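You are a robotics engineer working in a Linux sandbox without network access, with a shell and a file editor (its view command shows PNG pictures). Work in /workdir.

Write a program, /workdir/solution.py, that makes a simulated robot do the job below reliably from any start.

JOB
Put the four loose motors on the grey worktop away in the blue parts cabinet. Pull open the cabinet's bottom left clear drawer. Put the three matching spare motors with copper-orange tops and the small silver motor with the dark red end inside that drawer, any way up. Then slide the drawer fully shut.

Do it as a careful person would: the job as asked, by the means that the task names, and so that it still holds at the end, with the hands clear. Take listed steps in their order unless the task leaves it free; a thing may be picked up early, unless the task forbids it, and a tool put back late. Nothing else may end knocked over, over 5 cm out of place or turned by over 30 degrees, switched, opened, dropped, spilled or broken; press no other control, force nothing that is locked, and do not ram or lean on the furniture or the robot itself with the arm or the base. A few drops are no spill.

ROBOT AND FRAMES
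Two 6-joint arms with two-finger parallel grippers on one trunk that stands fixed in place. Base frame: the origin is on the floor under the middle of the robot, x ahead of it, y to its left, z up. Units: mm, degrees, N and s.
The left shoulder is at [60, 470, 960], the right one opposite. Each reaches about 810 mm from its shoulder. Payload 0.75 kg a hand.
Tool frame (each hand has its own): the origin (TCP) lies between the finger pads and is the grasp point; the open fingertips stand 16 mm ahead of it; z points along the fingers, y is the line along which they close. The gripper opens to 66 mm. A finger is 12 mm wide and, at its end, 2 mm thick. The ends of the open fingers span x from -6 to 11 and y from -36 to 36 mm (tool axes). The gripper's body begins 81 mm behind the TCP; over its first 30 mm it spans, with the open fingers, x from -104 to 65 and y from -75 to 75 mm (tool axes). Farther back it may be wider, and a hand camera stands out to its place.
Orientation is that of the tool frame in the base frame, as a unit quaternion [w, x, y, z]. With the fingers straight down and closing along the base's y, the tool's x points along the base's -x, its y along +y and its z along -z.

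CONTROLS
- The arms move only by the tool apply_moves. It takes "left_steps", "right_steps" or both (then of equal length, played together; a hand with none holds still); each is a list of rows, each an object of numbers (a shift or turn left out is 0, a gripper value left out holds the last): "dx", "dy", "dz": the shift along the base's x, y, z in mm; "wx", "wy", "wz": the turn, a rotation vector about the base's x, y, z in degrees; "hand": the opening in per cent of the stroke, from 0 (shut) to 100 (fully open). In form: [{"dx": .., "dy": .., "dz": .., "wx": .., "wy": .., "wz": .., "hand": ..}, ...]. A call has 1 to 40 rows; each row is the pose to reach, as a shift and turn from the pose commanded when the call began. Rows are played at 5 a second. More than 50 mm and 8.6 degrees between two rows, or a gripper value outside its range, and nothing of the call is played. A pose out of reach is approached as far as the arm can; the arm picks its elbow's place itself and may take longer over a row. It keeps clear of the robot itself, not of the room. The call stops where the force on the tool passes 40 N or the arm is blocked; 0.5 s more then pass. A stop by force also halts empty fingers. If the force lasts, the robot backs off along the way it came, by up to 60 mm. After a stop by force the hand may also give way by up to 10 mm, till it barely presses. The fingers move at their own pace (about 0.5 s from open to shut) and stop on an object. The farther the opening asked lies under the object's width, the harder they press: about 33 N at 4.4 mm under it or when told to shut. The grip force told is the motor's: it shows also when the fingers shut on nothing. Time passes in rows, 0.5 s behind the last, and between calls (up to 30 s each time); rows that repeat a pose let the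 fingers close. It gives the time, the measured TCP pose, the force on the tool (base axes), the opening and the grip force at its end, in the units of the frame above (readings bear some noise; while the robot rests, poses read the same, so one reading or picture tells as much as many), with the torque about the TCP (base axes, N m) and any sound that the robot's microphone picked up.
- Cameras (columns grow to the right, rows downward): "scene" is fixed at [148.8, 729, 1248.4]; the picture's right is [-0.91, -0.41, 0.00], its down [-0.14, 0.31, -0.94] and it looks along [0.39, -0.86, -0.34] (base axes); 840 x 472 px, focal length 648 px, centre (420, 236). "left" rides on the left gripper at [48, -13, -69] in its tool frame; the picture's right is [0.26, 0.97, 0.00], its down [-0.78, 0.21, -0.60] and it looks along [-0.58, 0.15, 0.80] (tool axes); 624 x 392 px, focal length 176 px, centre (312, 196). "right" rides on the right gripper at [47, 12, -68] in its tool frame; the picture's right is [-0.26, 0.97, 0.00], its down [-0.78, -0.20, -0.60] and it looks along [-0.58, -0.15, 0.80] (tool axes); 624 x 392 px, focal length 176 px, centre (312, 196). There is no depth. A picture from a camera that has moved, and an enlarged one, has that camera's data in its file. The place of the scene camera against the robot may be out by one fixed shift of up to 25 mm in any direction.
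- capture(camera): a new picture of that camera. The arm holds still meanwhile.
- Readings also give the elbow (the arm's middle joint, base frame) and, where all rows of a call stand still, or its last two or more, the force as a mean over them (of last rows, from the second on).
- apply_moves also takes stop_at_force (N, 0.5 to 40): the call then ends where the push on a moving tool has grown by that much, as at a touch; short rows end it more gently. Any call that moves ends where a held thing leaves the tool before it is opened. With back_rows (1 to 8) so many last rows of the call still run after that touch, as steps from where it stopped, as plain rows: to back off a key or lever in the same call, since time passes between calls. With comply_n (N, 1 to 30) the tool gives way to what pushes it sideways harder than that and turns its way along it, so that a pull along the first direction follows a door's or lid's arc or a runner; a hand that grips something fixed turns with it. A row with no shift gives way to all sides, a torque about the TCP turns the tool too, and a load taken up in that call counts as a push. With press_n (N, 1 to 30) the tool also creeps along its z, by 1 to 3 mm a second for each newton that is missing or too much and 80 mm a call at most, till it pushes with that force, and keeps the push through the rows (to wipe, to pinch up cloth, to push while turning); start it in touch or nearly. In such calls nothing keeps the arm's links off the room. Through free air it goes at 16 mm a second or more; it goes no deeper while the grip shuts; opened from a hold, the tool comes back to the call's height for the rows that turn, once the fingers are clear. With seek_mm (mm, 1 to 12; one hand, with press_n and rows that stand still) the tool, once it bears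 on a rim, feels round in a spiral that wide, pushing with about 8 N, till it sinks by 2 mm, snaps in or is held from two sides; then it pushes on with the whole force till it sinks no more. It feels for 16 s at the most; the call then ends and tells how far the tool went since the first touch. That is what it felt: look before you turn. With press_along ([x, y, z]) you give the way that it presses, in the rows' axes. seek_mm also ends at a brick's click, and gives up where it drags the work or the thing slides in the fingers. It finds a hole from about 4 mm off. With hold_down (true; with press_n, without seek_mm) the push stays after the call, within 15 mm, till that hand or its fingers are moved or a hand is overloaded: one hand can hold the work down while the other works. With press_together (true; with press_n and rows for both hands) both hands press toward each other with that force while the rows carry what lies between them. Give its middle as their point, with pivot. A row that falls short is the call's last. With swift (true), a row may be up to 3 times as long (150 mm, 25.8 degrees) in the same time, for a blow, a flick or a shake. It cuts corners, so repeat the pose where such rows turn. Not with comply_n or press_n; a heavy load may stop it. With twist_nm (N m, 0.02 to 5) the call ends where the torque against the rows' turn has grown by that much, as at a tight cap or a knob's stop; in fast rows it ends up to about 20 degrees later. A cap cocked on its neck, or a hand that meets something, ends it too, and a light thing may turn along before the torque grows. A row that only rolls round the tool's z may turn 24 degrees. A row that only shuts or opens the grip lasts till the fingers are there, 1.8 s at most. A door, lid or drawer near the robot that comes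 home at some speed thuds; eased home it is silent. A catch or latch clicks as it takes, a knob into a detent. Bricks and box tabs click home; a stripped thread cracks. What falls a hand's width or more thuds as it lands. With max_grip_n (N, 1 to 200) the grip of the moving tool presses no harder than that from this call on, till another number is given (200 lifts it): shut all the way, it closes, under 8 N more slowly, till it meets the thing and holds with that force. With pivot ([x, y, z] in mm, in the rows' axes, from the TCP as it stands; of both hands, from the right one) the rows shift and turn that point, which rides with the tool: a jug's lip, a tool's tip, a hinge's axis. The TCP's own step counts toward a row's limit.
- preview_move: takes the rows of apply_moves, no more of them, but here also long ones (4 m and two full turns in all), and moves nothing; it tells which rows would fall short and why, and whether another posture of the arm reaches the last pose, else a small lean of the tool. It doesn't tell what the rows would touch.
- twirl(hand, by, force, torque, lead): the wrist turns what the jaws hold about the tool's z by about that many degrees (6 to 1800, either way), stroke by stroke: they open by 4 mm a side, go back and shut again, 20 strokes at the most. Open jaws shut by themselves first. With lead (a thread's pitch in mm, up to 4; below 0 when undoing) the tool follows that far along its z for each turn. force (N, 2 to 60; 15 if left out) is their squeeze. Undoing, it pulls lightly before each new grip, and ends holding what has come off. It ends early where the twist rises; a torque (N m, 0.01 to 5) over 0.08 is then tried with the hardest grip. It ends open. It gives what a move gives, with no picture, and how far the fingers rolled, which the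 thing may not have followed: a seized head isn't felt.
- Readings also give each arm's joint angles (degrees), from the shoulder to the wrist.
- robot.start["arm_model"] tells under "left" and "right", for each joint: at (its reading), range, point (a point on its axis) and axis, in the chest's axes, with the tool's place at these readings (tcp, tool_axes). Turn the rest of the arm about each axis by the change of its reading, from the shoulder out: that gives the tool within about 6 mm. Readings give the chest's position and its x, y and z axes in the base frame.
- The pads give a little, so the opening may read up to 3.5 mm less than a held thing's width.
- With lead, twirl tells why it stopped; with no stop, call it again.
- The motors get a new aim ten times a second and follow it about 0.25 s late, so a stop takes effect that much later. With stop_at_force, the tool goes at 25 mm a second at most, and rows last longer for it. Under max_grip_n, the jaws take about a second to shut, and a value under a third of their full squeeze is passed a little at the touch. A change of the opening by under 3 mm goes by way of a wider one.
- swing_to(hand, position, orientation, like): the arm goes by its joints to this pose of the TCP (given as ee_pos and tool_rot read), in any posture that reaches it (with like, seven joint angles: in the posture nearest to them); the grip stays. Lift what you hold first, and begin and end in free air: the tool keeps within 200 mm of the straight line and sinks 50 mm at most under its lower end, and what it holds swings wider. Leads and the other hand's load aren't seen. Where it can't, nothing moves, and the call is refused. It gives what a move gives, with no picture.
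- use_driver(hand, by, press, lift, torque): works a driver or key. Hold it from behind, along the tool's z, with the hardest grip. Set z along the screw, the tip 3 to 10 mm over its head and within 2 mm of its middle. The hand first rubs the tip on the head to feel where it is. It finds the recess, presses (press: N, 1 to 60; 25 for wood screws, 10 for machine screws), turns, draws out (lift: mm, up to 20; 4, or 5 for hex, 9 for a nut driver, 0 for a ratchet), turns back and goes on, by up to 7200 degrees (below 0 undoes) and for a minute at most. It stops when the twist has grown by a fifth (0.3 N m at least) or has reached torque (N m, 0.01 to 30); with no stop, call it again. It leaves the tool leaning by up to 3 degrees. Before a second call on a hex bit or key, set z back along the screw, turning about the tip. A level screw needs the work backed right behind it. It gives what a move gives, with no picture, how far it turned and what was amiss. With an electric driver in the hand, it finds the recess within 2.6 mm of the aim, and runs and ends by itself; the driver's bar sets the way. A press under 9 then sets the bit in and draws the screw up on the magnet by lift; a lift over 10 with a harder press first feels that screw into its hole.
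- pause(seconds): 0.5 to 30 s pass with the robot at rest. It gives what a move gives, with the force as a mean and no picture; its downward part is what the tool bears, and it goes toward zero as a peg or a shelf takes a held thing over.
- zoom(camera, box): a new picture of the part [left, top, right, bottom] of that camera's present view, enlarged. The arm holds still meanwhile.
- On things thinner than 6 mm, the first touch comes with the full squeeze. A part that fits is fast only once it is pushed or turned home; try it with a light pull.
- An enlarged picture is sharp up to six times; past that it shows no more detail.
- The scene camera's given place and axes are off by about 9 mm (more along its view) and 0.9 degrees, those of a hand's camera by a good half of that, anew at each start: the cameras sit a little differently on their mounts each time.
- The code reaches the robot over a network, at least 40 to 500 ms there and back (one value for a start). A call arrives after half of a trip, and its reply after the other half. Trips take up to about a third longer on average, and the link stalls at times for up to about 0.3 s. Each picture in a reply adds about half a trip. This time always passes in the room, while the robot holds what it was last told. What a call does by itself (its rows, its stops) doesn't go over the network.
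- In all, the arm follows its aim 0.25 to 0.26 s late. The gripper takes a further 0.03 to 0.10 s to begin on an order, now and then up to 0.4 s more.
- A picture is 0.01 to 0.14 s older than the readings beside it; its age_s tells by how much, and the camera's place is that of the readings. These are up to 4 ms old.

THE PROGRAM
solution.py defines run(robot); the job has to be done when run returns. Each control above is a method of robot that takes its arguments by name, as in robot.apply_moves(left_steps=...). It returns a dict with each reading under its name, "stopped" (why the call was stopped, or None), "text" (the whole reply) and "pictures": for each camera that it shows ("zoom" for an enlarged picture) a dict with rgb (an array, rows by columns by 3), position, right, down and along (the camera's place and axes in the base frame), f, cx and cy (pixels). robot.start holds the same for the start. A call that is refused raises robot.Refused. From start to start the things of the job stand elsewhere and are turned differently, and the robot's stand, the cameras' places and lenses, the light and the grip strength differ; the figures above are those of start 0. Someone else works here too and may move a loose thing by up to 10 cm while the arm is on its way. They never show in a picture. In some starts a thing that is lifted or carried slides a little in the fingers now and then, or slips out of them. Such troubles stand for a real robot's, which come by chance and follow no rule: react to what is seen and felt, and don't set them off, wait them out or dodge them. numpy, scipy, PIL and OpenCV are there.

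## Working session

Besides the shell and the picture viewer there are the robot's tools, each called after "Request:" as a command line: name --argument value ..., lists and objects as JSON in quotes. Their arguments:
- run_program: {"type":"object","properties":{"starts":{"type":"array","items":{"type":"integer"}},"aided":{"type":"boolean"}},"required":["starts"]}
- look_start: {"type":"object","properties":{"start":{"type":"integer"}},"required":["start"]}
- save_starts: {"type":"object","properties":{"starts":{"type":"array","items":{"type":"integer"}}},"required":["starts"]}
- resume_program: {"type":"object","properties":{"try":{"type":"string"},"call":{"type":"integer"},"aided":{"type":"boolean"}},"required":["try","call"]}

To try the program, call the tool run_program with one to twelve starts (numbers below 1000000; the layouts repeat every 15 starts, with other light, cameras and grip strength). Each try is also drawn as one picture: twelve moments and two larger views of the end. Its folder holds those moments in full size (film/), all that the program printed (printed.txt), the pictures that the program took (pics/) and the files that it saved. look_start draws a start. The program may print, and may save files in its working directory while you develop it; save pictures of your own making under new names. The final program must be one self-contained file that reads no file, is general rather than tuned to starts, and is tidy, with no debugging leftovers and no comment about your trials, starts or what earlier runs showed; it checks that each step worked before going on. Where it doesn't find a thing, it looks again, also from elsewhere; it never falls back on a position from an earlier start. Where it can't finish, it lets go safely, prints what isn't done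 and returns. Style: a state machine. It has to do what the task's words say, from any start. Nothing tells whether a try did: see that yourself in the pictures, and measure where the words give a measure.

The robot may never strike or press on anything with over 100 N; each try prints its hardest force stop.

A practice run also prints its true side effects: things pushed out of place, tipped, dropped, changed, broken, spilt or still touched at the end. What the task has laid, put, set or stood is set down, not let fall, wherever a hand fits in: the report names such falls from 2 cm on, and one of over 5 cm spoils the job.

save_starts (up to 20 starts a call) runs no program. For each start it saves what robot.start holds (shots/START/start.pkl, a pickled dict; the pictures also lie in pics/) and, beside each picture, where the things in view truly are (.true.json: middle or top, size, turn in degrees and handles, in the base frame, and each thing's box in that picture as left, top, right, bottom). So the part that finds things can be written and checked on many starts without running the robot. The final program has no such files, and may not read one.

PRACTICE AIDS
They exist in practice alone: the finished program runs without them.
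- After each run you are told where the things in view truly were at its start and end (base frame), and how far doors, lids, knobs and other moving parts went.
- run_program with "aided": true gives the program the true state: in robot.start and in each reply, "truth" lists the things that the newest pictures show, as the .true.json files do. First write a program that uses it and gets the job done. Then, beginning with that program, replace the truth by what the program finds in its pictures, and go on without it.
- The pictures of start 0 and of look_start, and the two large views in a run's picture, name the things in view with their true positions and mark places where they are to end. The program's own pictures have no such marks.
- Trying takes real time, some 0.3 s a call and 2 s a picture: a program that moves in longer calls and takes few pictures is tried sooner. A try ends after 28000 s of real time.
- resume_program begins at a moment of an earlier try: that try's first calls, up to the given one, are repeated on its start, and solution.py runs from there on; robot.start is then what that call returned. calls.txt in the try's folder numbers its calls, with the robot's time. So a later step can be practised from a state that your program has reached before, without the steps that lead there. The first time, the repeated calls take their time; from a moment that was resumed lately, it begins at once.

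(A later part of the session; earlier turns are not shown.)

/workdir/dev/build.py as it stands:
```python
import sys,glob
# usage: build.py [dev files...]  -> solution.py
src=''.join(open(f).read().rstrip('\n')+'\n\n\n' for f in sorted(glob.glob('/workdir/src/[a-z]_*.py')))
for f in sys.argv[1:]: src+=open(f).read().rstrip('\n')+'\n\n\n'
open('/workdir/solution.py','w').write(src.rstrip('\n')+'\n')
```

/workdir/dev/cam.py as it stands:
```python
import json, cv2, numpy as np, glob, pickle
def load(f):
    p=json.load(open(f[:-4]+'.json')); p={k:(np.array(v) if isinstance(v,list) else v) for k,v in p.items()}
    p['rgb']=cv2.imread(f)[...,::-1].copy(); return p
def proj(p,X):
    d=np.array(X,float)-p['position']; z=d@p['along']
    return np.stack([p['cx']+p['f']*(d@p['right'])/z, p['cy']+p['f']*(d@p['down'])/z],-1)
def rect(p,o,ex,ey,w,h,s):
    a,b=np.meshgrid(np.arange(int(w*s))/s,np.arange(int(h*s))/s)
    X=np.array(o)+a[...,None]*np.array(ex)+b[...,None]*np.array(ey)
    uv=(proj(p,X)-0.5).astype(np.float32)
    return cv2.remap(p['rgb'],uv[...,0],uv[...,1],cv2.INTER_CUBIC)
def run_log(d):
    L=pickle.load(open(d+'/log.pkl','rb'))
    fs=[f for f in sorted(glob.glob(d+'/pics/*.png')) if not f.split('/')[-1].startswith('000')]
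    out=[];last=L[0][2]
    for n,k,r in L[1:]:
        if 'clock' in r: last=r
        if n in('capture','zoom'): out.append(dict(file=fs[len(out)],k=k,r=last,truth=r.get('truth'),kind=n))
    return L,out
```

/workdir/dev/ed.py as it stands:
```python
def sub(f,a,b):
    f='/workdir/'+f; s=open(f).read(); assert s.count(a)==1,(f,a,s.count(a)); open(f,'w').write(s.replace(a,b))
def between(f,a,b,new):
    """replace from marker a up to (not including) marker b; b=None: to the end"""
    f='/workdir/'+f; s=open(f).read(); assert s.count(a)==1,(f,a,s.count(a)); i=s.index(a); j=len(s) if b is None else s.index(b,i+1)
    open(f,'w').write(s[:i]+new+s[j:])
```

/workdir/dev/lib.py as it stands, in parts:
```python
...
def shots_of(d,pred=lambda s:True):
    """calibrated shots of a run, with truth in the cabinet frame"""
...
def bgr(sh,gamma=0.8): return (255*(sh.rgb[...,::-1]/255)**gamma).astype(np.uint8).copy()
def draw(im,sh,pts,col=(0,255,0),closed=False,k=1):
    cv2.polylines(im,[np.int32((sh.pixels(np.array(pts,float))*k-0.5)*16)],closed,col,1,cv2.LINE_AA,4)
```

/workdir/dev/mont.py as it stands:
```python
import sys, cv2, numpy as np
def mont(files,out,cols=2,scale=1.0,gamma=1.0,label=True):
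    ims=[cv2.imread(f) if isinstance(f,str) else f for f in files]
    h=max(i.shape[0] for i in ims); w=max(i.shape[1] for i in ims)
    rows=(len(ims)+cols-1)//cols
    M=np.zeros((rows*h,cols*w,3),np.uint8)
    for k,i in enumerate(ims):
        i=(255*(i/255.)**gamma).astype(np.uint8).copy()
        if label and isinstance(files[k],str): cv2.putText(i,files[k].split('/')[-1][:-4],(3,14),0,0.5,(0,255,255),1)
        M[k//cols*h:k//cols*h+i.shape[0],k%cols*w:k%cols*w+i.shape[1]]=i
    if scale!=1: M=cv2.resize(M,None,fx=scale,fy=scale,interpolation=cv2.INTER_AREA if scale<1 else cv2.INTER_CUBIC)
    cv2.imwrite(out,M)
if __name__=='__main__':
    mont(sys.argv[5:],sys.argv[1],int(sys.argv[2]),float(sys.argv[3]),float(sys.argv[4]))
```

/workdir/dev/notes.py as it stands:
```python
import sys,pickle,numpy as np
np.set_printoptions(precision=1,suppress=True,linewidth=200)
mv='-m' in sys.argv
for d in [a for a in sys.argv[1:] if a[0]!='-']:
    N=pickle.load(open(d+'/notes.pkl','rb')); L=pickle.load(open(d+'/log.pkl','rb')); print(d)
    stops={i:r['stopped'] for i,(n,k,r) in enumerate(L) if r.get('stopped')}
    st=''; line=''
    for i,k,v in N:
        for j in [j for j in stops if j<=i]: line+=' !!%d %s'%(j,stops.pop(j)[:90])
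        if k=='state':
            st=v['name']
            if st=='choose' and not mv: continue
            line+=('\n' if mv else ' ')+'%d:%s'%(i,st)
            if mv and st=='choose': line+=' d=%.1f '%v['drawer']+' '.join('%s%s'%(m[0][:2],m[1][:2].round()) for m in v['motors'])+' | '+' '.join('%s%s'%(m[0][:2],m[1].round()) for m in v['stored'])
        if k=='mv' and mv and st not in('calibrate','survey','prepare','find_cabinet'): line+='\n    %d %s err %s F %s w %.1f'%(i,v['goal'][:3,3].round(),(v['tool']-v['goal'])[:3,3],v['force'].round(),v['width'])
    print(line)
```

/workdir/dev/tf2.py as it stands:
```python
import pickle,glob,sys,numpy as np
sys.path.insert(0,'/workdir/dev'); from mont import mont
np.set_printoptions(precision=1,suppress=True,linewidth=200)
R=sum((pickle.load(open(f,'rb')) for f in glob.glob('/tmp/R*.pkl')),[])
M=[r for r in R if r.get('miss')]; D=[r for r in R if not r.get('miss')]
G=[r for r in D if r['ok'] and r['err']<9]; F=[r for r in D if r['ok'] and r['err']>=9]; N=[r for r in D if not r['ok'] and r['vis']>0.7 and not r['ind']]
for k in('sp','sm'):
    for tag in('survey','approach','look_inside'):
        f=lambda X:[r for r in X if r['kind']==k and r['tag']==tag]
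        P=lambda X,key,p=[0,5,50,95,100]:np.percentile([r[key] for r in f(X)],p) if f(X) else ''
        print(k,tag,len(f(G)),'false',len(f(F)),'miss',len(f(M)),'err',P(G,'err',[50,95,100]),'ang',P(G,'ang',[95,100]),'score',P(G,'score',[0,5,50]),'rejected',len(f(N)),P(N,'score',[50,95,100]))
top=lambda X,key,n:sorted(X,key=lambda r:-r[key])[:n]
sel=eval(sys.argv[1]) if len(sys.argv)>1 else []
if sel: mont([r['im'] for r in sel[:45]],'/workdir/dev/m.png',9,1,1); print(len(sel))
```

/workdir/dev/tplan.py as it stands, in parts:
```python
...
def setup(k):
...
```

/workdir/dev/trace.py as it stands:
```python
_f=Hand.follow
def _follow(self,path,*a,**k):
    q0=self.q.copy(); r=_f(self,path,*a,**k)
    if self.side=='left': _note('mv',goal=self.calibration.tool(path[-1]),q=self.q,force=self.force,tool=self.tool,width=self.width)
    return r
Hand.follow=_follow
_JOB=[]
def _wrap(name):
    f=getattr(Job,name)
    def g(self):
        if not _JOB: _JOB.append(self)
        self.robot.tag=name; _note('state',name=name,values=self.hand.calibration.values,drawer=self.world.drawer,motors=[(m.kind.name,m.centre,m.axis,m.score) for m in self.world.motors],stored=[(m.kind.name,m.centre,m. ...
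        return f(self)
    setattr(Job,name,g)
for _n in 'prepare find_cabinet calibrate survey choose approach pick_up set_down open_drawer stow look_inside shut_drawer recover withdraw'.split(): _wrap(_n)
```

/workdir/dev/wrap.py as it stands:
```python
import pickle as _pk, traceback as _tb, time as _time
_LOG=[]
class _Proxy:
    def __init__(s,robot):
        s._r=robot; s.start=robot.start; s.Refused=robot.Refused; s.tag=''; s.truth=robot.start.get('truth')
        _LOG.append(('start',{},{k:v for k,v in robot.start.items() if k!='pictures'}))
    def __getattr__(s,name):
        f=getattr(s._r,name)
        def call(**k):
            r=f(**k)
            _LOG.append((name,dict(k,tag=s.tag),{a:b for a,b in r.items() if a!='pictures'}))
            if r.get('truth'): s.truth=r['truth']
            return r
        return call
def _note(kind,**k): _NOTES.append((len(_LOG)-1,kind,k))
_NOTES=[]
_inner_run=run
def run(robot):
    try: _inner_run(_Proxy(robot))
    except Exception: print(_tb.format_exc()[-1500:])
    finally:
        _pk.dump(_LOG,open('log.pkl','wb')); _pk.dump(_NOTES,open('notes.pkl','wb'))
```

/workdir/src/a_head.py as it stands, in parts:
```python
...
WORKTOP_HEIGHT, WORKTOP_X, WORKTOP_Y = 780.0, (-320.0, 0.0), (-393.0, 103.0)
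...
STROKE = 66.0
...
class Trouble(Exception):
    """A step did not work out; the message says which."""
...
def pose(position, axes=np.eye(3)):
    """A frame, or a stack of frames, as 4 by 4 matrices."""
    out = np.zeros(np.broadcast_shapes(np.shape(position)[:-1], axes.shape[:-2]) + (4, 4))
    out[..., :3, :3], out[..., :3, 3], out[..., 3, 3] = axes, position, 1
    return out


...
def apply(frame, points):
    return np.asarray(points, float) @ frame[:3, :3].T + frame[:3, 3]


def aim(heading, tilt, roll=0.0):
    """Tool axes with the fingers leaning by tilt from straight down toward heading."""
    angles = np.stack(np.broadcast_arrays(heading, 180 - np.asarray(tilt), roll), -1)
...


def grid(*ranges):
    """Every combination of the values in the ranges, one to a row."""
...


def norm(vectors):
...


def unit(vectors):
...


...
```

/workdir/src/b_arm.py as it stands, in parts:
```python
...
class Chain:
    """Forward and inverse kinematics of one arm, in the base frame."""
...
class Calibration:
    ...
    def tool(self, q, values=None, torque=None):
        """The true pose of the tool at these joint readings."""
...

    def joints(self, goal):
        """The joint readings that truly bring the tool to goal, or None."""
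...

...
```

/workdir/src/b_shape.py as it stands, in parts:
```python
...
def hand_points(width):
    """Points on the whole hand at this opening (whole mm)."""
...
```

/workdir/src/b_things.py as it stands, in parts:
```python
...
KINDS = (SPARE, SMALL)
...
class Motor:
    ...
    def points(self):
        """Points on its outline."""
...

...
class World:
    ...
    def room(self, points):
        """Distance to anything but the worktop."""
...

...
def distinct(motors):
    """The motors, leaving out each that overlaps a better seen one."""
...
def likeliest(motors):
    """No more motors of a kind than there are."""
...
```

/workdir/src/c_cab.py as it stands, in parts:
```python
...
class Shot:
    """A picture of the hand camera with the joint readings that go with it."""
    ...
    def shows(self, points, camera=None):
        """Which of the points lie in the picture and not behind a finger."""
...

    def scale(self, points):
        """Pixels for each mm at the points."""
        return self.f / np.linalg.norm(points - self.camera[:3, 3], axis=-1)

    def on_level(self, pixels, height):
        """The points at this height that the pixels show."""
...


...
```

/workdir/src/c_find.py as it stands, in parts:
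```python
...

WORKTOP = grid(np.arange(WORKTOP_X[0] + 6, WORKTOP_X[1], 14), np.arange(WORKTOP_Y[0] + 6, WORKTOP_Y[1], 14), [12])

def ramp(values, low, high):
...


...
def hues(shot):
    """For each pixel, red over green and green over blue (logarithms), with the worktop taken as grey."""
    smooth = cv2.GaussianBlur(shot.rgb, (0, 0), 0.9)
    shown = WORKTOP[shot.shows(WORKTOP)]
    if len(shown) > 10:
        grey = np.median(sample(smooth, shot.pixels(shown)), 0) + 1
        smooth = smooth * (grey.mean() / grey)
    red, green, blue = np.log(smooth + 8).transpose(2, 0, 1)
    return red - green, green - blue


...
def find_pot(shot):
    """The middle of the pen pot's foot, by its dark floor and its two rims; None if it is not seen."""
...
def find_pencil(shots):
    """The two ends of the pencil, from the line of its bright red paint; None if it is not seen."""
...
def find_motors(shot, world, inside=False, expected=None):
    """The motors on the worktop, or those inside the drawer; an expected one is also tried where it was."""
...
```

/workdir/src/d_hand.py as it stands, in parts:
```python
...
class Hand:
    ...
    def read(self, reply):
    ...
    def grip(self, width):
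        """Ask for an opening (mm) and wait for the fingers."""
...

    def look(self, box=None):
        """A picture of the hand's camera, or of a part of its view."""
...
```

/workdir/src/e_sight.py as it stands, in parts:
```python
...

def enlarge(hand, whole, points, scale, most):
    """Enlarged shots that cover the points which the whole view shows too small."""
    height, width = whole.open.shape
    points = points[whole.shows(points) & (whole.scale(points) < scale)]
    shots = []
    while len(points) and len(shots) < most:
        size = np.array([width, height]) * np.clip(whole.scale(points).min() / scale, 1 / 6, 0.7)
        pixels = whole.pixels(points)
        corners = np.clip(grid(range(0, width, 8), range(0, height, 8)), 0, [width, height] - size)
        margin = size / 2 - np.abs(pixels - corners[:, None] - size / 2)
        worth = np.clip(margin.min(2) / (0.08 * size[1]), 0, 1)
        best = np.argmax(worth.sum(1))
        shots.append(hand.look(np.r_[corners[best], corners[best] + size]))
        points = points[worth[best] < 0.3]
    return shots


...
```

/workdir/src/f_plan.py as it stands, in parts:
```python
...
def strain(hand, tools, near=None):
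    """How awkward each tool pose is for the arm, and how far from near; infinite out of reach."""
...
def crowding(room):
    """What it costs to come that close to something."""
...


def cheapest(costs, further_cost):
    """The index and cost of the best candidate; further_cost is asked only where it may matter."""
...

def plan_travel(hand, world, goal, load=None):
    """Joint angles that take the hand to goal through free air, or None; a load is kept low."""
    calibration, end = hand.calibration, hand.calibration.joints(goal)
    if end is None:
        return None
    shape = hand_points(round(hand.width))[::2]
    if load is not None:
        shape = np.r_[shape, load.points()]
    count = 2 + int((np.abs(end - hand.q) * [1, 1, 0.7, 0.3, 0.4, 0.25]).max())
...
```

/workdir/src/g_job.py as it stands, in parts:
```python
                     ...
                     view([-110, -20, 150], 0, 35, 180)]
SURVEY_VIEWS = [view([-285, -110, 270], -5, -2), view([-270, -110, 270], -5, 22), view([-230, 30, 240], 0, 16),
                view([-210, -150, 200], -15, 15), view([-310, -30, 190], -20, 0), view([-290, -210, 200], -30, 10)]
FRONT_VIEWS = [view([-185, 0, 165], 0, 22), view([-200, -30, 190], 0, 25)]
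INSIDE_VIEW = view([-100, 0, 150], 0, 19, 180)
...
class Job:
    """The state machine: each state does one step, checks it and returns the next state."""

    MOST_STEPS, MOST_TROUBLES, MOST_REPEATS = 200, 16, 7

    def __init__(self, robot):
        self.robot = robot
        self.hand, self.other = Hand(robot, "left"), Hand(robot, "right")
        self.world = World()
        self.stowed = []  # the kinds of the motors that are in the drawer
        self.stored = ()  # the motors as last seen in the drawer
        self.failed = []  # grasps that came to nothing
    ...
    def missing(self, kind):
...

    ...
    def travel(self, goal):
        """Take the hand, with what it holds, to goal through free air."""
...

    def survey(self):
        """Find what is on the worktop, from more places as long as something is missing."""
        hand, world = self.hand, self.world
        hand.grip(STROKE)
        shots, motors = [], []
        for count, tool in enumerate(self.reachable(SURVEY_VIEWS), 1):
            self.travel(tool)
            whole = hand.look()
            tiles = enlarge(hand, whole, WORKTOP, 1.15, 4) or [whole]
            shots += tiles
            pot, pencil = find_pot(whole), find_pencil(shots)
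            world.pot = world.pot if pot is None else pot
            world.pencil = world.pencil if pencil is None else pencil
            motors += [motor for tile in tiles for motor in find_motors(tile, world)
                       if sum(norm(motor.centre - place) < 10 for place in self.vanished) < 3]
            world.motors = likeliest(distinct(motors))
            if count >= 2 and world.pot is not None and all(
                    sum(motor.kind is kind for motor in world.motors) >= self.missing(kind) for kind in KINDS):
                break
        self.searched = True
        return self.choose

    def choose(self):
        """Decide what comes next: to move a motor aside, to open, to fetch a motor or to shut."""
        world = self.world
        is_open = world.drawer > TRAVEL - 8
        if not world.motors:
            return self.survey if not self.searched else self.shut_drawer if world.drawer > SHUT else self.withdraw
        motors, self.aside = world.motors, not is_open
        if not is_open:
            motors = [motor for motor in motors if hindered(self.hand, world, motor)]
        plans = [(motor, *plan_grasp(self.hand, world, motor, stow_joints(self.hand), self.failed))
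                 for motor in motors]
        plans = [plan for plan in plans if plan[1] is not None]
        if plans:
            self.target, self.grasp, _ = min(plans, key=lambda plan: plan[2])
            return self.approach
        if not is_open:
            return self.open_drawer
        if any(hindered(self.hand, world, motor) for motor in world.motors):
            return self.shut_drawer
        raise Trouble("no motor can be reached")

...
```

Request:
run_program --starts '[0,1,9,10]' --aided true

```text
start 0: the program ran to its end; ended at 291 s after 186 calls; force stops 0; side effects: none; picture: runs/012_start0/film.png
truly, at the start (base frame, mm): bottom left parts cabinet drawer middle [715.0, 205.0, 820.0], slid to 0.0 (shut 0.0, open 125.0); spare motor middle [487.0, 187.0, 799.0], turned -65.0 degrees; spare motor middle [472.0, 5.0, 799.0], turned -90.0 degrees; spare motor middle [548.0, 62.0, 799.0], turned 177.0 degrees; small brushed motor middle [564.0, 16.0, 792.0], turned 175.0 degrees; pen pot middle [420.0, -120.0, 829.0], turned -90.0 degrees; kitchen scale tare button middle [268.0, 414.0, 769.0], slid to -0.0 (shut 0.0, open 2.0); top left parts cabinet drawer middle [715.0, 205.0, 1015.0], slid to 0.0 (shut 0.0, open 125.0); kitchen scale middle [350.0, 475.0, 759.0], turned -86.0 degrees; top second parts cabinet drawer middle [715.0, 108.0, 1015.0], slid to 0.0 (shut 0.0, open 125.0); middle left parts cabinet drawer middle [715.0, 205.0, 917.0], slid to 0.0 (shut 0.0, open 125.0); pencil middle [612.0, -10.0, 784.0], turned -78.0 degrees; middle second parts cabinet drawer middle [715.0, 108.0, 917.0], slid to 0.0 (shut 0.0, open 125.0); top third parts cabinet drawer middle [715.0, 11.0, 1015.0], slid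 to 0.0 (shut 0.0, open 125.0); top right parts cabinet drawer middle [715.0, -86.0, 1015.0], slid to 0.0 (shut 0.0, open 125.0)
truly, at the end (base frame, mm): bottom left parts cabinet drawer middle [715.0, 205.0, 820.0], slid to -0.0 (shut 0.0, open 125.0); spare motor middle [745.0, 207.0, 812.0], turned -74.0 degrees; bottom left parts cabinet drawer inside top [717.0, 205.0, 792.0], turned -90.0 degrees; spare motor middle [772.0, 205.0, 812.0], turned -74.0 degrees; spare motor middle [718.0, 205.0, 812.0], turned -164.0 degrees; small brushed motor middle [690.0, 206.0, 803.0], turned 180.0 degrees; top left parts cabinet drawer middle [715.0, 205.0, 1015.0], slid to 0.0 (shut 0.0, open 125.0); top second parts cabinet drawer middle [715.0, 108.0, 1015.0], slid to 0.0 (shut 0.0, open 125.0); middle left parts cabinet drawer middle [715.0, 205.0, 917.0], slid to 0.0 (shut 0.0, open 125.0); middle second parts cabinet drawer middle [715.0, 108.0, 917.0], slid to 0.0 (shut 0.0, open 125.0); pen pot middle [420.0, -120.0, 829.0], turned -90.0 degrees; top third parts cabinet drawer middle [715.0, 11.0, 1015.0], slid to 0.0 (shut 0.0, open 125.0); pencil middle [612.0, -10.0, 784.0], turned -78.0 degrees; kitchen scale tare button middle [268.0, 414.0, 769.0], slid to -0.0 (shut 0.0, open 2.0); middle third parts cabinet drawer middle [715.0, 11.0, 917.0], slid to 0.0 (shut 0.0, open 125.0); small servo middle [697.0, 106.0, 806.0], turned -80.0 degrees
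truly, parts that move: bottom left parts cabinet drawer slides from 0 (shut) to 125 (open) mm: 0 at the start, 0 to 124.8 on the way, -0 at the end; kitchen scale tare button slides from 0 (shut) to 2 (open) mm: -0 at the start, -0 to -0 on the way, -0 at the end; top left parts cabinet drawer slides from 0 (shut) to 125 (open) mm: 0 at the start, 0 to 0 on the way, 0 at the end; top second parts cabinet drawer slides from 0 (shut) to 125 (open) mm: 0 at the start, 0 to 0 on the way, 0 at the end; middle left parts cabinet drawer slides from 0 (shut) to 125 (open) mm: 0 at the start, 0 to 0 on the way, 0 at the end; middle second parts cabinet drawer slides from 0 (shut) to 125 (open) mm: 0 at the start, 0 to 0 on the way, 0 at the end; top third parts cabinet drawer slides from 0 (shut) to 125 (open) mm: 0 at the start, 0 to 0 on the way, 0 at the end; top right parts cabinet drawer slides from 0 (shut) to 125 (open) mm: 0 at the start, 0 to 0 on the way, 0 at the end
Done: four motors in the drawer, the drawer shut.

start 1: the program ran to its end; ended at 307 s after 178 calls; force stops 0; side effects: none; picture: runs/012_start1/film.png
truly, at the start (base frame, mm): bottom left parts cabinet drawer middle [765.0, 155.0, 820.0], slid to 0.0 (shut 0.0, open 125.0); spare motor middle [393.0, 158.0, 799.0], turned 116.0 degrees; spare motor middle [414.0, -3.0, 799.0], turned -68.0 degrees; spare motor middle [466.0, 24.0, 799.0], turned 107.0 degrees; small brushed motor middle [501.0, -35.0, 792.0], turned -90.0 degrees; pen pot middle [470.0, -170.0, 829.0], turned -90.0 degrees; kitchen scale tare button middle [318.0, 364.0, 769.0], slid to -0.0 (shut 0.0, open 2.0); pencil middle [548.0, -60.0, 784.0], turned -78.0 degrees; kitchen scale middle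 [400.0, 425.0, 759.0], turned -86.0 degrees
truly, at the end (base frame, mm): bottom left parts cabinet drawer middle [765.0, 155.0, 820.0], slid to -0.0 (shut 0.0, open 125.0); spare motor middle [787.0, 155.0, 812.0], turned 130.0 degrees; bottom left parts cabinet drawer inside top [767.0, 155.0, 792.0], turned -90.0 degrees; spare motor middle [414.0, -3.0, 799.0], turned -68.0 degrees; spare motor middle [814.0, 154.0, 812.0], turned 130.0 degrees; small brushed motor middle [759.0, 153.0, 803.0], turned -92.0 degrees; pencil middle [548.0, -60.0, 784.0], turned -78.0 degrees; top left parts cabinet drawer middle [765.0, 155.0, 1015.0], slid to 0.0 (shut 0.0, open 125.0); top second parts cabinet drawer middle [765.0, 58.0, 1015.0], slid to 0.0 (shut 0.0, open 125.0); middle left parts cabinet drawer middle [765.0, 155.0, 917.0], slid to 0.0 (shut 0.0, open 125.0); middle second parts cabinet drawer middle [765.0, 58.0, 917.0], slid to 0.0 (shut 0.0, open 125.0); pen pot middle [470.0, -170.0, 829.0], turned -90.0 degrees; top third parts cabinet drawer middle [765.0, -39.0, 1015.0], slid to 0.0 (shut 0.0, open 125.0); kitchen scale tare button middle [318.0, 364.0, 769.0], slid to -0.0 (shut 0.0, open 2.0); middle third parts cabinet drawer middle [765.0, -39.0, 917.0], slid to 0.0 (shut 0.0, open 125.0); small servo middle [747.0, 56.0, 806.0], turned -80.0 degrees
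truly, parts that move: bottom left parts cabinet drawer slides from 0 (shut) to 125 (open) mm: 0 at the start, 0 to 124.8 on the way, -0 at the end; kitchen scale tare button slides from 0 (shut) to 2 (open) mm: -0 at the start, -0 to -0 on the way, -0 at the end; top left parts cabinet drawer slides from 0 (shut) to 125 (open) mm: 0 at the start, 0 to 0 on the way, 0 at the end; top second parts cabinet drawer slides from 0 (shut) to 125 (open) mm: 0 at the start, 0 to 0 on the way, 0 at the end; middle left parts cabinet drawer slides from 0 (shut) to 125 (open) mm: 0 at the start, 0 to 0 on the way, 0 at the end; middle second parts cabinet drawer slides from 0 (shut) to 125 (open) mm: 0 at the start, 0 to 0 on the way, 0 at the end; top third parts cabinet drawer slides from 0 (shut) to 125 (open) mm: 0 at the start, 0 to 0 on the way, 0 at the end; middle third parts cabinet drawer slides from 0 (shut) to 125 (open) mm: 0 at the start, 0 to 0 on the way, 0 at the end
Not done: 1 spare motor(s) not put in the drawer

start 9: the program ran to its end; ended at 347 s after 221 calls; force stops 0; side effects: none; picture: runs/012_start9/film.png
truly, at the start (base frame, mm): bottom left parts cabinet drawer middle [715.0, 206.0, 820.0], slid to 0.0 (shut 0.0, open 125.0); spare motor middle [364.0, 254.0, 799.0], turned -25.0 degrees; spare motor middle [405.0, 106.0, 799.0], turned 22.0 degrees; spare motor middle [492.0, 199.0, 799.0], turned 177.0 degrees; small brushed motor middle [607.0, 84.0, 792.0], turned 40.0 degrees; pen pot middle [420.0, -120.0, 829.0], turned -90.0 degrees; kitchen scale tare button middle [268.0, 414.0, 769.0], slid to -0.0 (shut 0.0, open 2.0); kitchen scale middle [350.0, 475.0, 759.0], turned -86.0 degrees; pencil middle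 [550.0, 100.0, 784.0], turned -78.0 degrees; top left parts cabinet drawer middle [715.0, 206.0, 1015.0], slid to 0.0 (shut 0.0, open 125.0); top right parts cabinet drawer middle [715.0, -85.0, 1015.0], slid to 0.0 (shut 0.0, open 125.0); top third parts cabinet drawer middle [715.0, 12.0, 1015.0], slid to 0.0 (shut 0.0, open 125.0); top second parts cabinet drawer middle [715.0, 109.0, 1015.0], slid to 0.0 (shut 0.0, open 125.0); middle left parts cabinet drawer middle [715.0, 206.0, 917.0], slid to 0.0 (shut 0.0, open 125.0)
truly, at the end (base frame, mm): bottom left parts cabinet drawer middle [715.0, 206.0, 820.0], slid to -0.0 (shut 0.0, open 125.0); spare motor middle [715.0, 206.0, 812.0], turned -21.0 degrees; bottom left parts cabinet drawer inside top [717.0, 206.0, 792.0], turned -90.0 degrees; spare motor middle [769.0, 205.0, 812.0], turned 44.0 degrees; spare motor middle [742.0, 207.0, 812.0], turned 164.0 degrees; small brushed motor middle [675.0, 206.0, 803.0], turned 90.0 degrees; pencil middle [550.0, 100.0, 784.0], turned -78.0 degrees; top left parts cabinet drawer middle [715.0, 206.0, 1015.0], slid to 0.0 (shut 0.0, open 125.0); top second parts cabinet drawer middle [715.0, 109.0, 1015.0], slid to 0.0 (shut 0.0, open 125.0); middle left parts cabinet drawer middle [715.0, 206.0, 917.0], slid to 0.0 (shut 0.0, open 125.0); middle second parts cabinet drawer middle [715.0, 109.0, 917.0], slid to 0.0 (shut 0.0, open 125.0); pen pot middle [420.0, -120.0, 829.0], turned -90.0 degrees; top third parts cabinet drawer middle [715.0, 12.0, 1015.0], slid to 0.0 (shut 0.0, open 125.0); middle third parts cabinet drawer middle [715.0, 12.0, 917.0], slid to 0.0 (shut 0.0, open 125.0); small servo middle [697.0, 107.0, 806.0], turned -80.0 degrees; bottom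 second parts cabinet drawer middle [715.0, 109.0, 820.0], slid to 0.0 (shut 0.0, open 125.0)
truly, parts that move: bottom left parts cabinet drawer slides from 0 (shut) to 125 (open) mm: 0 at the start, 0 to 124.8 on the way, -0 at the end; kitchen scale tare button slides from 0 (shut) to 2 (open) mm: -0 at the start, -0 to -0 on the way, -0 at the end; top left parts cabinet drawer slides from 0 (shut) to 125 (open) mm: 0 at the start, 0 to 0 on the way, 0 at the end; top right parts cabinet drawer slides from 0 (shut) to 125 (open) mm: 0 at the start, 0 to 0 on the way, 0 at the end; top third parts cabinet drawer slides from 0 (shut) to 125 (open) mm: 0 at the start, 0 to 0 on the way, 0 at the end; top second parts cabinet drawer slides from 0 (shut) to 125 (open) mm: 0 at the start, 0 to 0 on the way, 0 at the end; middle left parts cabinet drawer slides from 0 (shut) to 125 (open) mm: 0 at the start, 0 to 0 on the way, 0 at the end; middle second parts cabinet drawer slides from 0 (shut) to 125 (open) mm: 0 at the start, 0 to 0 on the way, 0 at the end
Done: four motors in the drawer, the drawer shut.

start 10: the program ran to its end; ended at 274 s after 190 calls; force stops 0; side effects: none; picture: runs/012_start10/film.png
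truly, at the start (base frame, mm): bottom left parts cabinet drawer middle [715.0, 205.0, 820.0], slid to 0.0 (shut 0.0, open 125.0); spare motor middle [394.0, 239.0, 799.0], turned -47.0 degrees; spare motor middle [388.0, 119.0, 799.0], turned -60.0 degrees; spare motor middle [467.0, 154.0, 799.0], turned -65.0 degrees; small brushed motor middle [504.0, 97.0, 792.0], turned -90.0 degrees; pen pot middle [420.0, -120.0, 829.0], turned -90.0 degrees; pencil middle [550.0, 72.0, 784.0], turned -78.0 degrees; kitchen scale tare button middle [268.0, 414.0, 769.0], slid to -0.0 (shut 0.0, open 2.0); top third parts cabinet drawer middle [715.0, 11.0, 1015.0], slid to 0.0 (shut 0.0, open 125.0); top right parts cabinet drawer middle [715.0, -86.0, 1015.0], slid to 0.0 (shut 0.0, open 125.0); top second parts cabinet drawer middle [715.0, 108.0, 1015.0], slid to 0.0 (shut 0.0, open 125.0); middle third parts cabinet drawer middle [715.0, 11.0, 917.0], slid to 0.0 (shut 0.0, open 125.0); top drawer middle [511.0, 60.0, 668.0], slid to 0.0 (shut 0.0, open 365.0)
truly, at the end (base frame, mm): bottom left parts cabinet drawer middle [715.0, 205.0, 820.0], slid to -0.0 (shut 0.0, open 125.0); spare motor middle [679.0, 205.0, 812.0], turned -44.0 degrees; spare motor middle [711.0, 206.0, 812.0], turned -41.0 degrees; spare motor middle [766.0, 207.0, 812.0], turned -44.0 degrees; small brushed motor middle [739.0, 202.0, 803.0], turned -89.0 degrees; pencil middle [550.0, 72.0, 784.0], turned -78.0 degrees; top left parts cabinet drawer middle [715.0, 205.0, 1015.0], slid to 0.0 (shut 0.0, open 125.0); top second parts cabinet drawer middle [715.0, 108.0, 1015.0], slid to 0.0 (shut 0.0, open 125.0); middle left parts cabinet drawer middle [715.0, 205.0, 917.0], slid to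 0.0 (shut 0.0, open 125.0); middle second parts cabinet drawer middle [715.0, 108.0, 917.0], slid to 0.0 (shut 0.0, open 125.0); pen pot middle [420.0, -120.0, 829.0], turned -90.0 degrees; top third parts cabinet drawer middle [715.0, 11.0, 1015.0], slid to 0.0 (shut 0.0, open 125.0); middle third parts cabinet drawer middle [715.0, 11.0, 917.0], slid to 0.0 (shut 0.0, open 125.0); small servo middle [697.0, 106.0, 806.0], turned -80.0 degrees; bottom second parts cabinet drawer middle [715.0, 108.0, 820.0], slid to 0.0 (shut 0.0, open 125.0); top drawer middle [511.0, 60.0, 668.0], slid to 0.0 (shut 0.0, open 365.0)
truly, parts that move: bottom left parts cabinet drawer slides from 0 (shut) to 125 (open) mm: 0 at the start, 0 to 124.8 on the way, -0 at the end; kitchen scale tare button slides from 0 (shut) to 2 (open) mm: -0 at the start, -0 to -0 on the way, -0 at the end; top third parts cabinet drawer slides from 0 (shut) to 125 (open) mm: 0 at the start, 0 to 0 on the way, 0 at the end; top right parts cabinet drawer slides from 0 (shut) to 125 (open) mm: 0 at the start, 0 to 0 on the way, 0 at the end; top second parts cabinet drawer slides from 0 (shut) to 125 (open) mm: 0 at the start, 0 to 0 on the way, 0 at the end; middle third parts cabinet drawer slides from 0 (shut) to 125 (open) mm: 0 at the start, 0 to 0 on the way, 0 at the end; top drawer slides from 0 (shut) to 365 (open) mm: 0 at the start, 0 to 0 on the way, 0 at the end; top left parts cabinet drawer slides from 0 (shut) to 125 (open) mm: 0 at the start, 0 to 0 on the way, 0 at the end
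Done: four motors in the drawer, the drawer shut.
```

```bash
cd /workdir; python3 dev/notes.py runs/012_start{0,1,9,10}; cat > dev/t22.py <<'EOF'
from lib import *
d=sys.argv[1]; S=shots_of(d,lambda s:s['k']['tag']=='survey'); ims=[]
for s in S:
    if s.kind=='capture': ims.append(bgr(s)); w=s; cv2.putText(ims[-1],str(s.tool[:3,3].round()),(5,15),0,0.5,(0,255,255))
    else: draw(ims[-1],w,s.on_level([[0,0],[624,0],[624,392],[0,392]],0),closed=True)
mont(ims[:9],'dev/m.png',3,1,1)
EOF
python3 dev/t22.py runs/012_start1
```

```text
runs/012_start0
 0:prepare 5:find_cabinet 9:calibrate 37:survey 50:open_drawer 66:approach 75:pick_up 77:stow 83:look_inside 87:approach 96:pick_up 98:stow 104:look_inside 108:approach 117:pick_up 119:stow 125:look_inside 129:approach 138:pick_up 140:stow 146:look_inside 150:survey 163:shut_drawer 184:withdraw
runs/012_start1
 0:prepare 5:find_cabinet 9:calibrate 37:survey 56:open_drawer 72:approach 81:pick_up 83:stow 88:look_inside 92:approach 101:pick_up 103:stow 110:look_inside 114:approach 123:pick_up 125:stow 131:look_inside 135:survey 154:shut_drawer 176:withdraw
runs/012_start9
 0:prepare 5:find_cabinet 9:calibrate 37:survey 50:approach 59:pick_up 61:set_down 66:approach 75:pick_up 77:set_down 82:open_drawer 98:approach 107:pick_up 109:stow 114:look_inside 118:approach 127:pick_up 129:stow 136:look_inside 140:approach 149:pick_up 151:stow 158:look_inside 162:approach 172:pick_up 174:stow 180:look_inside 184:survey 197:shut_drawer 219:withdraw
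runs/012_start10
 0:prepare 6:find_cabinet 10:calibrate 38:survey 51:open_drawer 67:approach 76:pick_up 78:stow 86:look_inside 90:approach 99:pick_up 101:stow 107:look_inside 111:approach 120:pick_up 122:stow 129:look_inside 133:approach 142:pick_up 144:stow 150:look_inside 154:survey 167:shut_drawer 188:withdraw
```

View /workdir/dev/m.png

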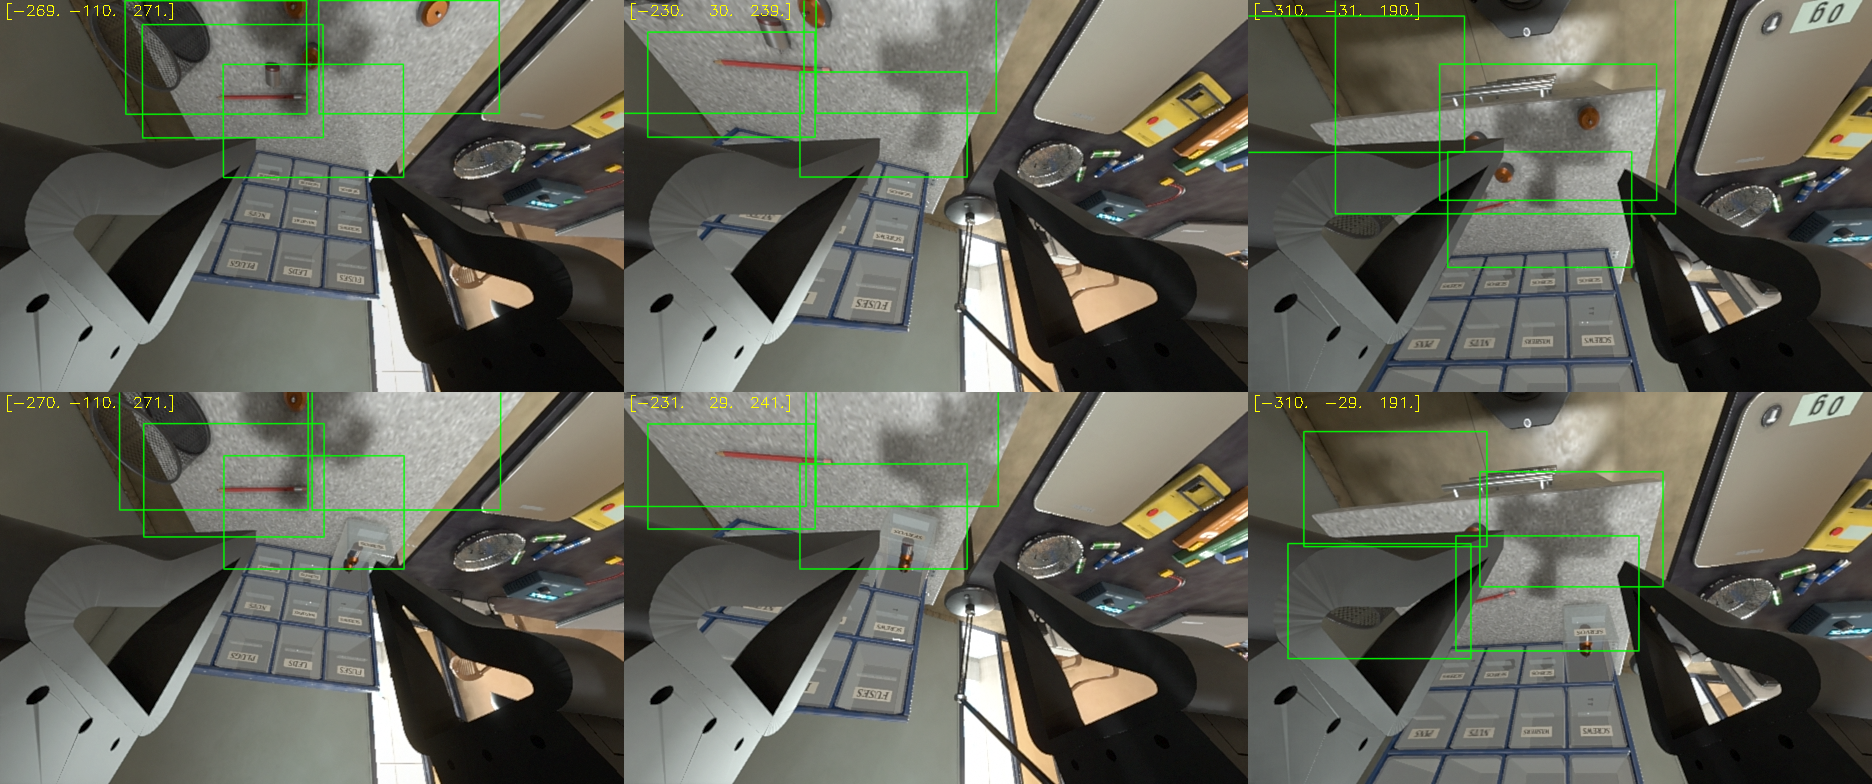

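```bash
cd /workdir; python3 - <<'EOF'
import sys; sys.path.insert(0,'dev')
from ed import sub, between
sub('src/c_cab.py','''    def scale(self, points):''','''    def shows_round(self, points, radius, camera=None):
        """Which of the points are shown together with the worktop round them."""
        return self.shows(points[:, None] + radius * grid((-0.7, 0.7), (-0.7, 0.7), [0]), camera).all(1)

    def scale(self, points):''')
f='src/e_sight.py'
sub(f,'''def enlarge(hand, whole, points, scale, most):
    """Enlarged shots that cover the points which the whole view shows too small."""''','''def enlarge(hand, whole, points, scale, most, radius=0):
    """Enlarged shots that cover the points which the whole view shows too small, and so many mm round them."""''')
sub(f,'''        worth = np.clip(margin.min(2) / (0.08 * size[1]), 0, 1)
''','''        worth = np.clip((margin.min(2) - radius * whole.scale(points)) / (0.08 * size[1]), 0, 1)
''')
sub('src/c_find.py','WORKTOP = grid(np.arange(WORKTOP_X[0] + 6, WORKTOP_X[1], 14), np.arange(WORKTOP_Y[0] + 6, WORKTOP_Y[1], 14), [12])','WORKTOP = grid(np.arange(WORKTOP_X[0] + 8, WORKTOP_X[1], 20), np.arange(WORKTOP_Y[0] + 8, WORKTOP_Y[1], 20), [14])')
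sub('src/c_find.py','if len(shown) > 10:','if len(shown) > 6:')
sub('src/f_plan.py','''def plan_travel(''','''def plan_view(hand, world, like, worth, visited):
    """A new tool pose from which a shot like this one shows the most worth of the worktop's points."""
    x, y, z, heading, tilt, roll = grid(range(-330, -169, 40), range(-240, 41, 40), (170, 220, 270), (-45, -20, 5),
                                        (-12, 0, 12, 24), (-45, 0, 45)).T
    tools = pose(np.c_[x, y, z], aim(heading, tilt, roll))
    costs = strain(hand, tools, hand.q)
    for tool in visited:
        costs += 8 * (norm(tools[:, :3, 3] - tool[:3, 3]) < 70)
    usable = np.flatnonzero(costs < 12)
    chosen = np.random.default_rng(len(visited)).permutation(usable)[:900]
    tools, costs = tools[chosen], costs[chosen]
    for index, camera in enumerate(tools @ like.seat):
        steep = ramp(unit(camera[:3, 3] - WORKTOP)[:, 2], 0.45, 0.7)
        costs[index] -= 40 * (like.shows_round(WORKTOP, 30, camera) * steep) @ worth / worth.sum()
    shape = hand_points(round(STROKE))
    best = cheapest(costs, lambda index: crowding(world.room(apply(tools[index], shape)) / 3))[0]
    if best is None:
        raise Trouble("there is no place to look from")
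    return tools[best]


def plan_travel(''')
f='src/g_job.py'
between(f,'SURVEY_VIEWS =','FRONT_VIEWS','')
between(f,'    def survey(self):','    def choose(self):','''    def survey(self):
        """Look over the whole worktop, and from more places as long as something is missing."""
        hand, world = self.hand, self.world
        hand.grip(STROKE)
        whole, seen = hand.calibration.sightings[0][0], np.zeros(len(WORKTOP))
        visited, shots, motors = [], [], []
        while len(visited) < self.MOST_VIEWS:
            visited.append(plan_view(hand, world, whole, 0.1 ** seen, visited))
            self.travel(visited[-1])
            whole = hand.look()
            tiles = enlarge(hand, whole, WORKTOP[whole.shows_round(WORKTOP, 25)], 1.1, 4, 12) or [whole]
            seen += np.any([tile.shows_round(WORKTOP, 15) for tile in tiles], 0)
            shots += tiles
            pot, pencil = find_pot(whole), find_pencil(shots)
            world.pot = world.pot if pot is None else pot
            world.pencil = world.pencil if pencil is None else pencil
            motors += [motor for tile in tiles for motor in find_motors(tile, world)
                       if sum(norm(motor.centre - place) < 10 for place in self.vanished) < 3]
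            world.motors = likeliest(distinct(motors))
            found = all(sum(motor.kind is kind for motor in world.motors) >= self.missing(kind) for kind in KINDS)
            if found and np.mean(seen > 0) > 0.9:
                break
        self.searched = True
        return self.choose

''')
sub(f,'MOST_STEPS, MOST_TROUBLES, MOST_REPEATS = 200, 16, 7','MOST_STEPS, MOST_TROUBLES, MOST_REPEATS, MOST_VIEWS = 200, 16, 7, 7')
EOF
cat > dev/tview.py <<'EOF'
exec(open('/workdir/dev/tplan.py').read().split("if __name__")[0])
for k in (0,1,2,5,8):
    H,W=setup(k); H.q=H.calibration.joints(pose([-110,-20,150],aim(0,35,180))); st=H.robot.start
    q0=np.array(st['left_joint angles'])[Chain.JOINTS]
    like=Shot(st['pictures']['left'],q0,66,H.chain); seen=np.zeros(len(WORKTOP)); vis=[]; s='%d '%k; t0=time.time()
    for i in range(5):
        t=plan_view(H,W,like,0.1**seen,vis); vis.append(t); p=plan_travel(H,W,t); H.q=H.calibration.joints(t); seen+=like.shows_round(WORKTOP,25,t@like.seat)
        s+='| %s %s %.2f %s'%(t[:3,3].round(),H.q.round()[[2,4,5]],(seen>0).mean(),'' if p is not None else 'NOPATH')
    print(s,'%.1f'%((time.time()-t0)/5))
EOF
OMP_NUM_THREADS=1 python3 dev/tview.py
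```

```text
0 | [-210.    0.  270.] [ 65.  95. -54.] 0.89 | [-290. -160.  270.] [56. 89. 38.] 0.99 | [-290.  -80.  270.] [80. 78. 51.] 1.00 | [-170. -120.  270.] [56. 75. 28.] 1.00 | [-330.    0.  270.] [ 91.  88. -18.] 1.00  0.6
1 | [-330. -160.  270.] [51. 81. 43.] 0.94 | [-290.  -80.  270.] [55. 88. 76.] 1.00 | [-290.    0.  270.] [ 46. 113. -23.] 1.00 | [-210.    0.  270.] [ 55.  86. -54.] 1.00 | [-250.  -40.  220.] [49. 96. 23.] 1.00  0.7
2 | [-330. -120.  270.] [56. 81. 50.] 0.91 | [-250.    0.  270.] [ 50. 101. -42.] 1.00 | [-250.  -80.  270.] [62. 70. 55.] 1.00 | [-330.  -40.  270.] [57. 98. -7.] 1.00 | [-210.   40.  220.] [ 42. 110.  -4.] 1.00  0.6
5 | [-290. -240.  270.] [44. 94. 39.] 0.92 | [-250. -160.  270.] [59. 90. 57.] 1.00 | [-210.  -40.  270.] [ 53. 111. -55.] 1.00 | [-170. -120.  270.] [54. 87. -6.] 1.00 | [-290.  -40.  270.] [95. 76. 24.] 1.00  0.6
8 | [-330. -200.  270.] [72. 73. 42.] 0.96 | [-290. -120.  270.] [72. 82. 72.] 1.00 | [-290.  -40.  270.] [ 63. 107. -29.] 1.00 | [-210.  -40.  270.] [ 68.  82. -15.] 1.00 | [-250. -160.  220.] [42. 99. 49.] 1.00  0.6
```

```bash
cd /workdir; sed -i 's/np.mean(seen > 0) > 0.9:/np.mean(seen > 0) > 0.95:/' src/g_job.py; python3 dev/build.py dev/trace.py dev/wrap.py
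```

```text
(no output)
```

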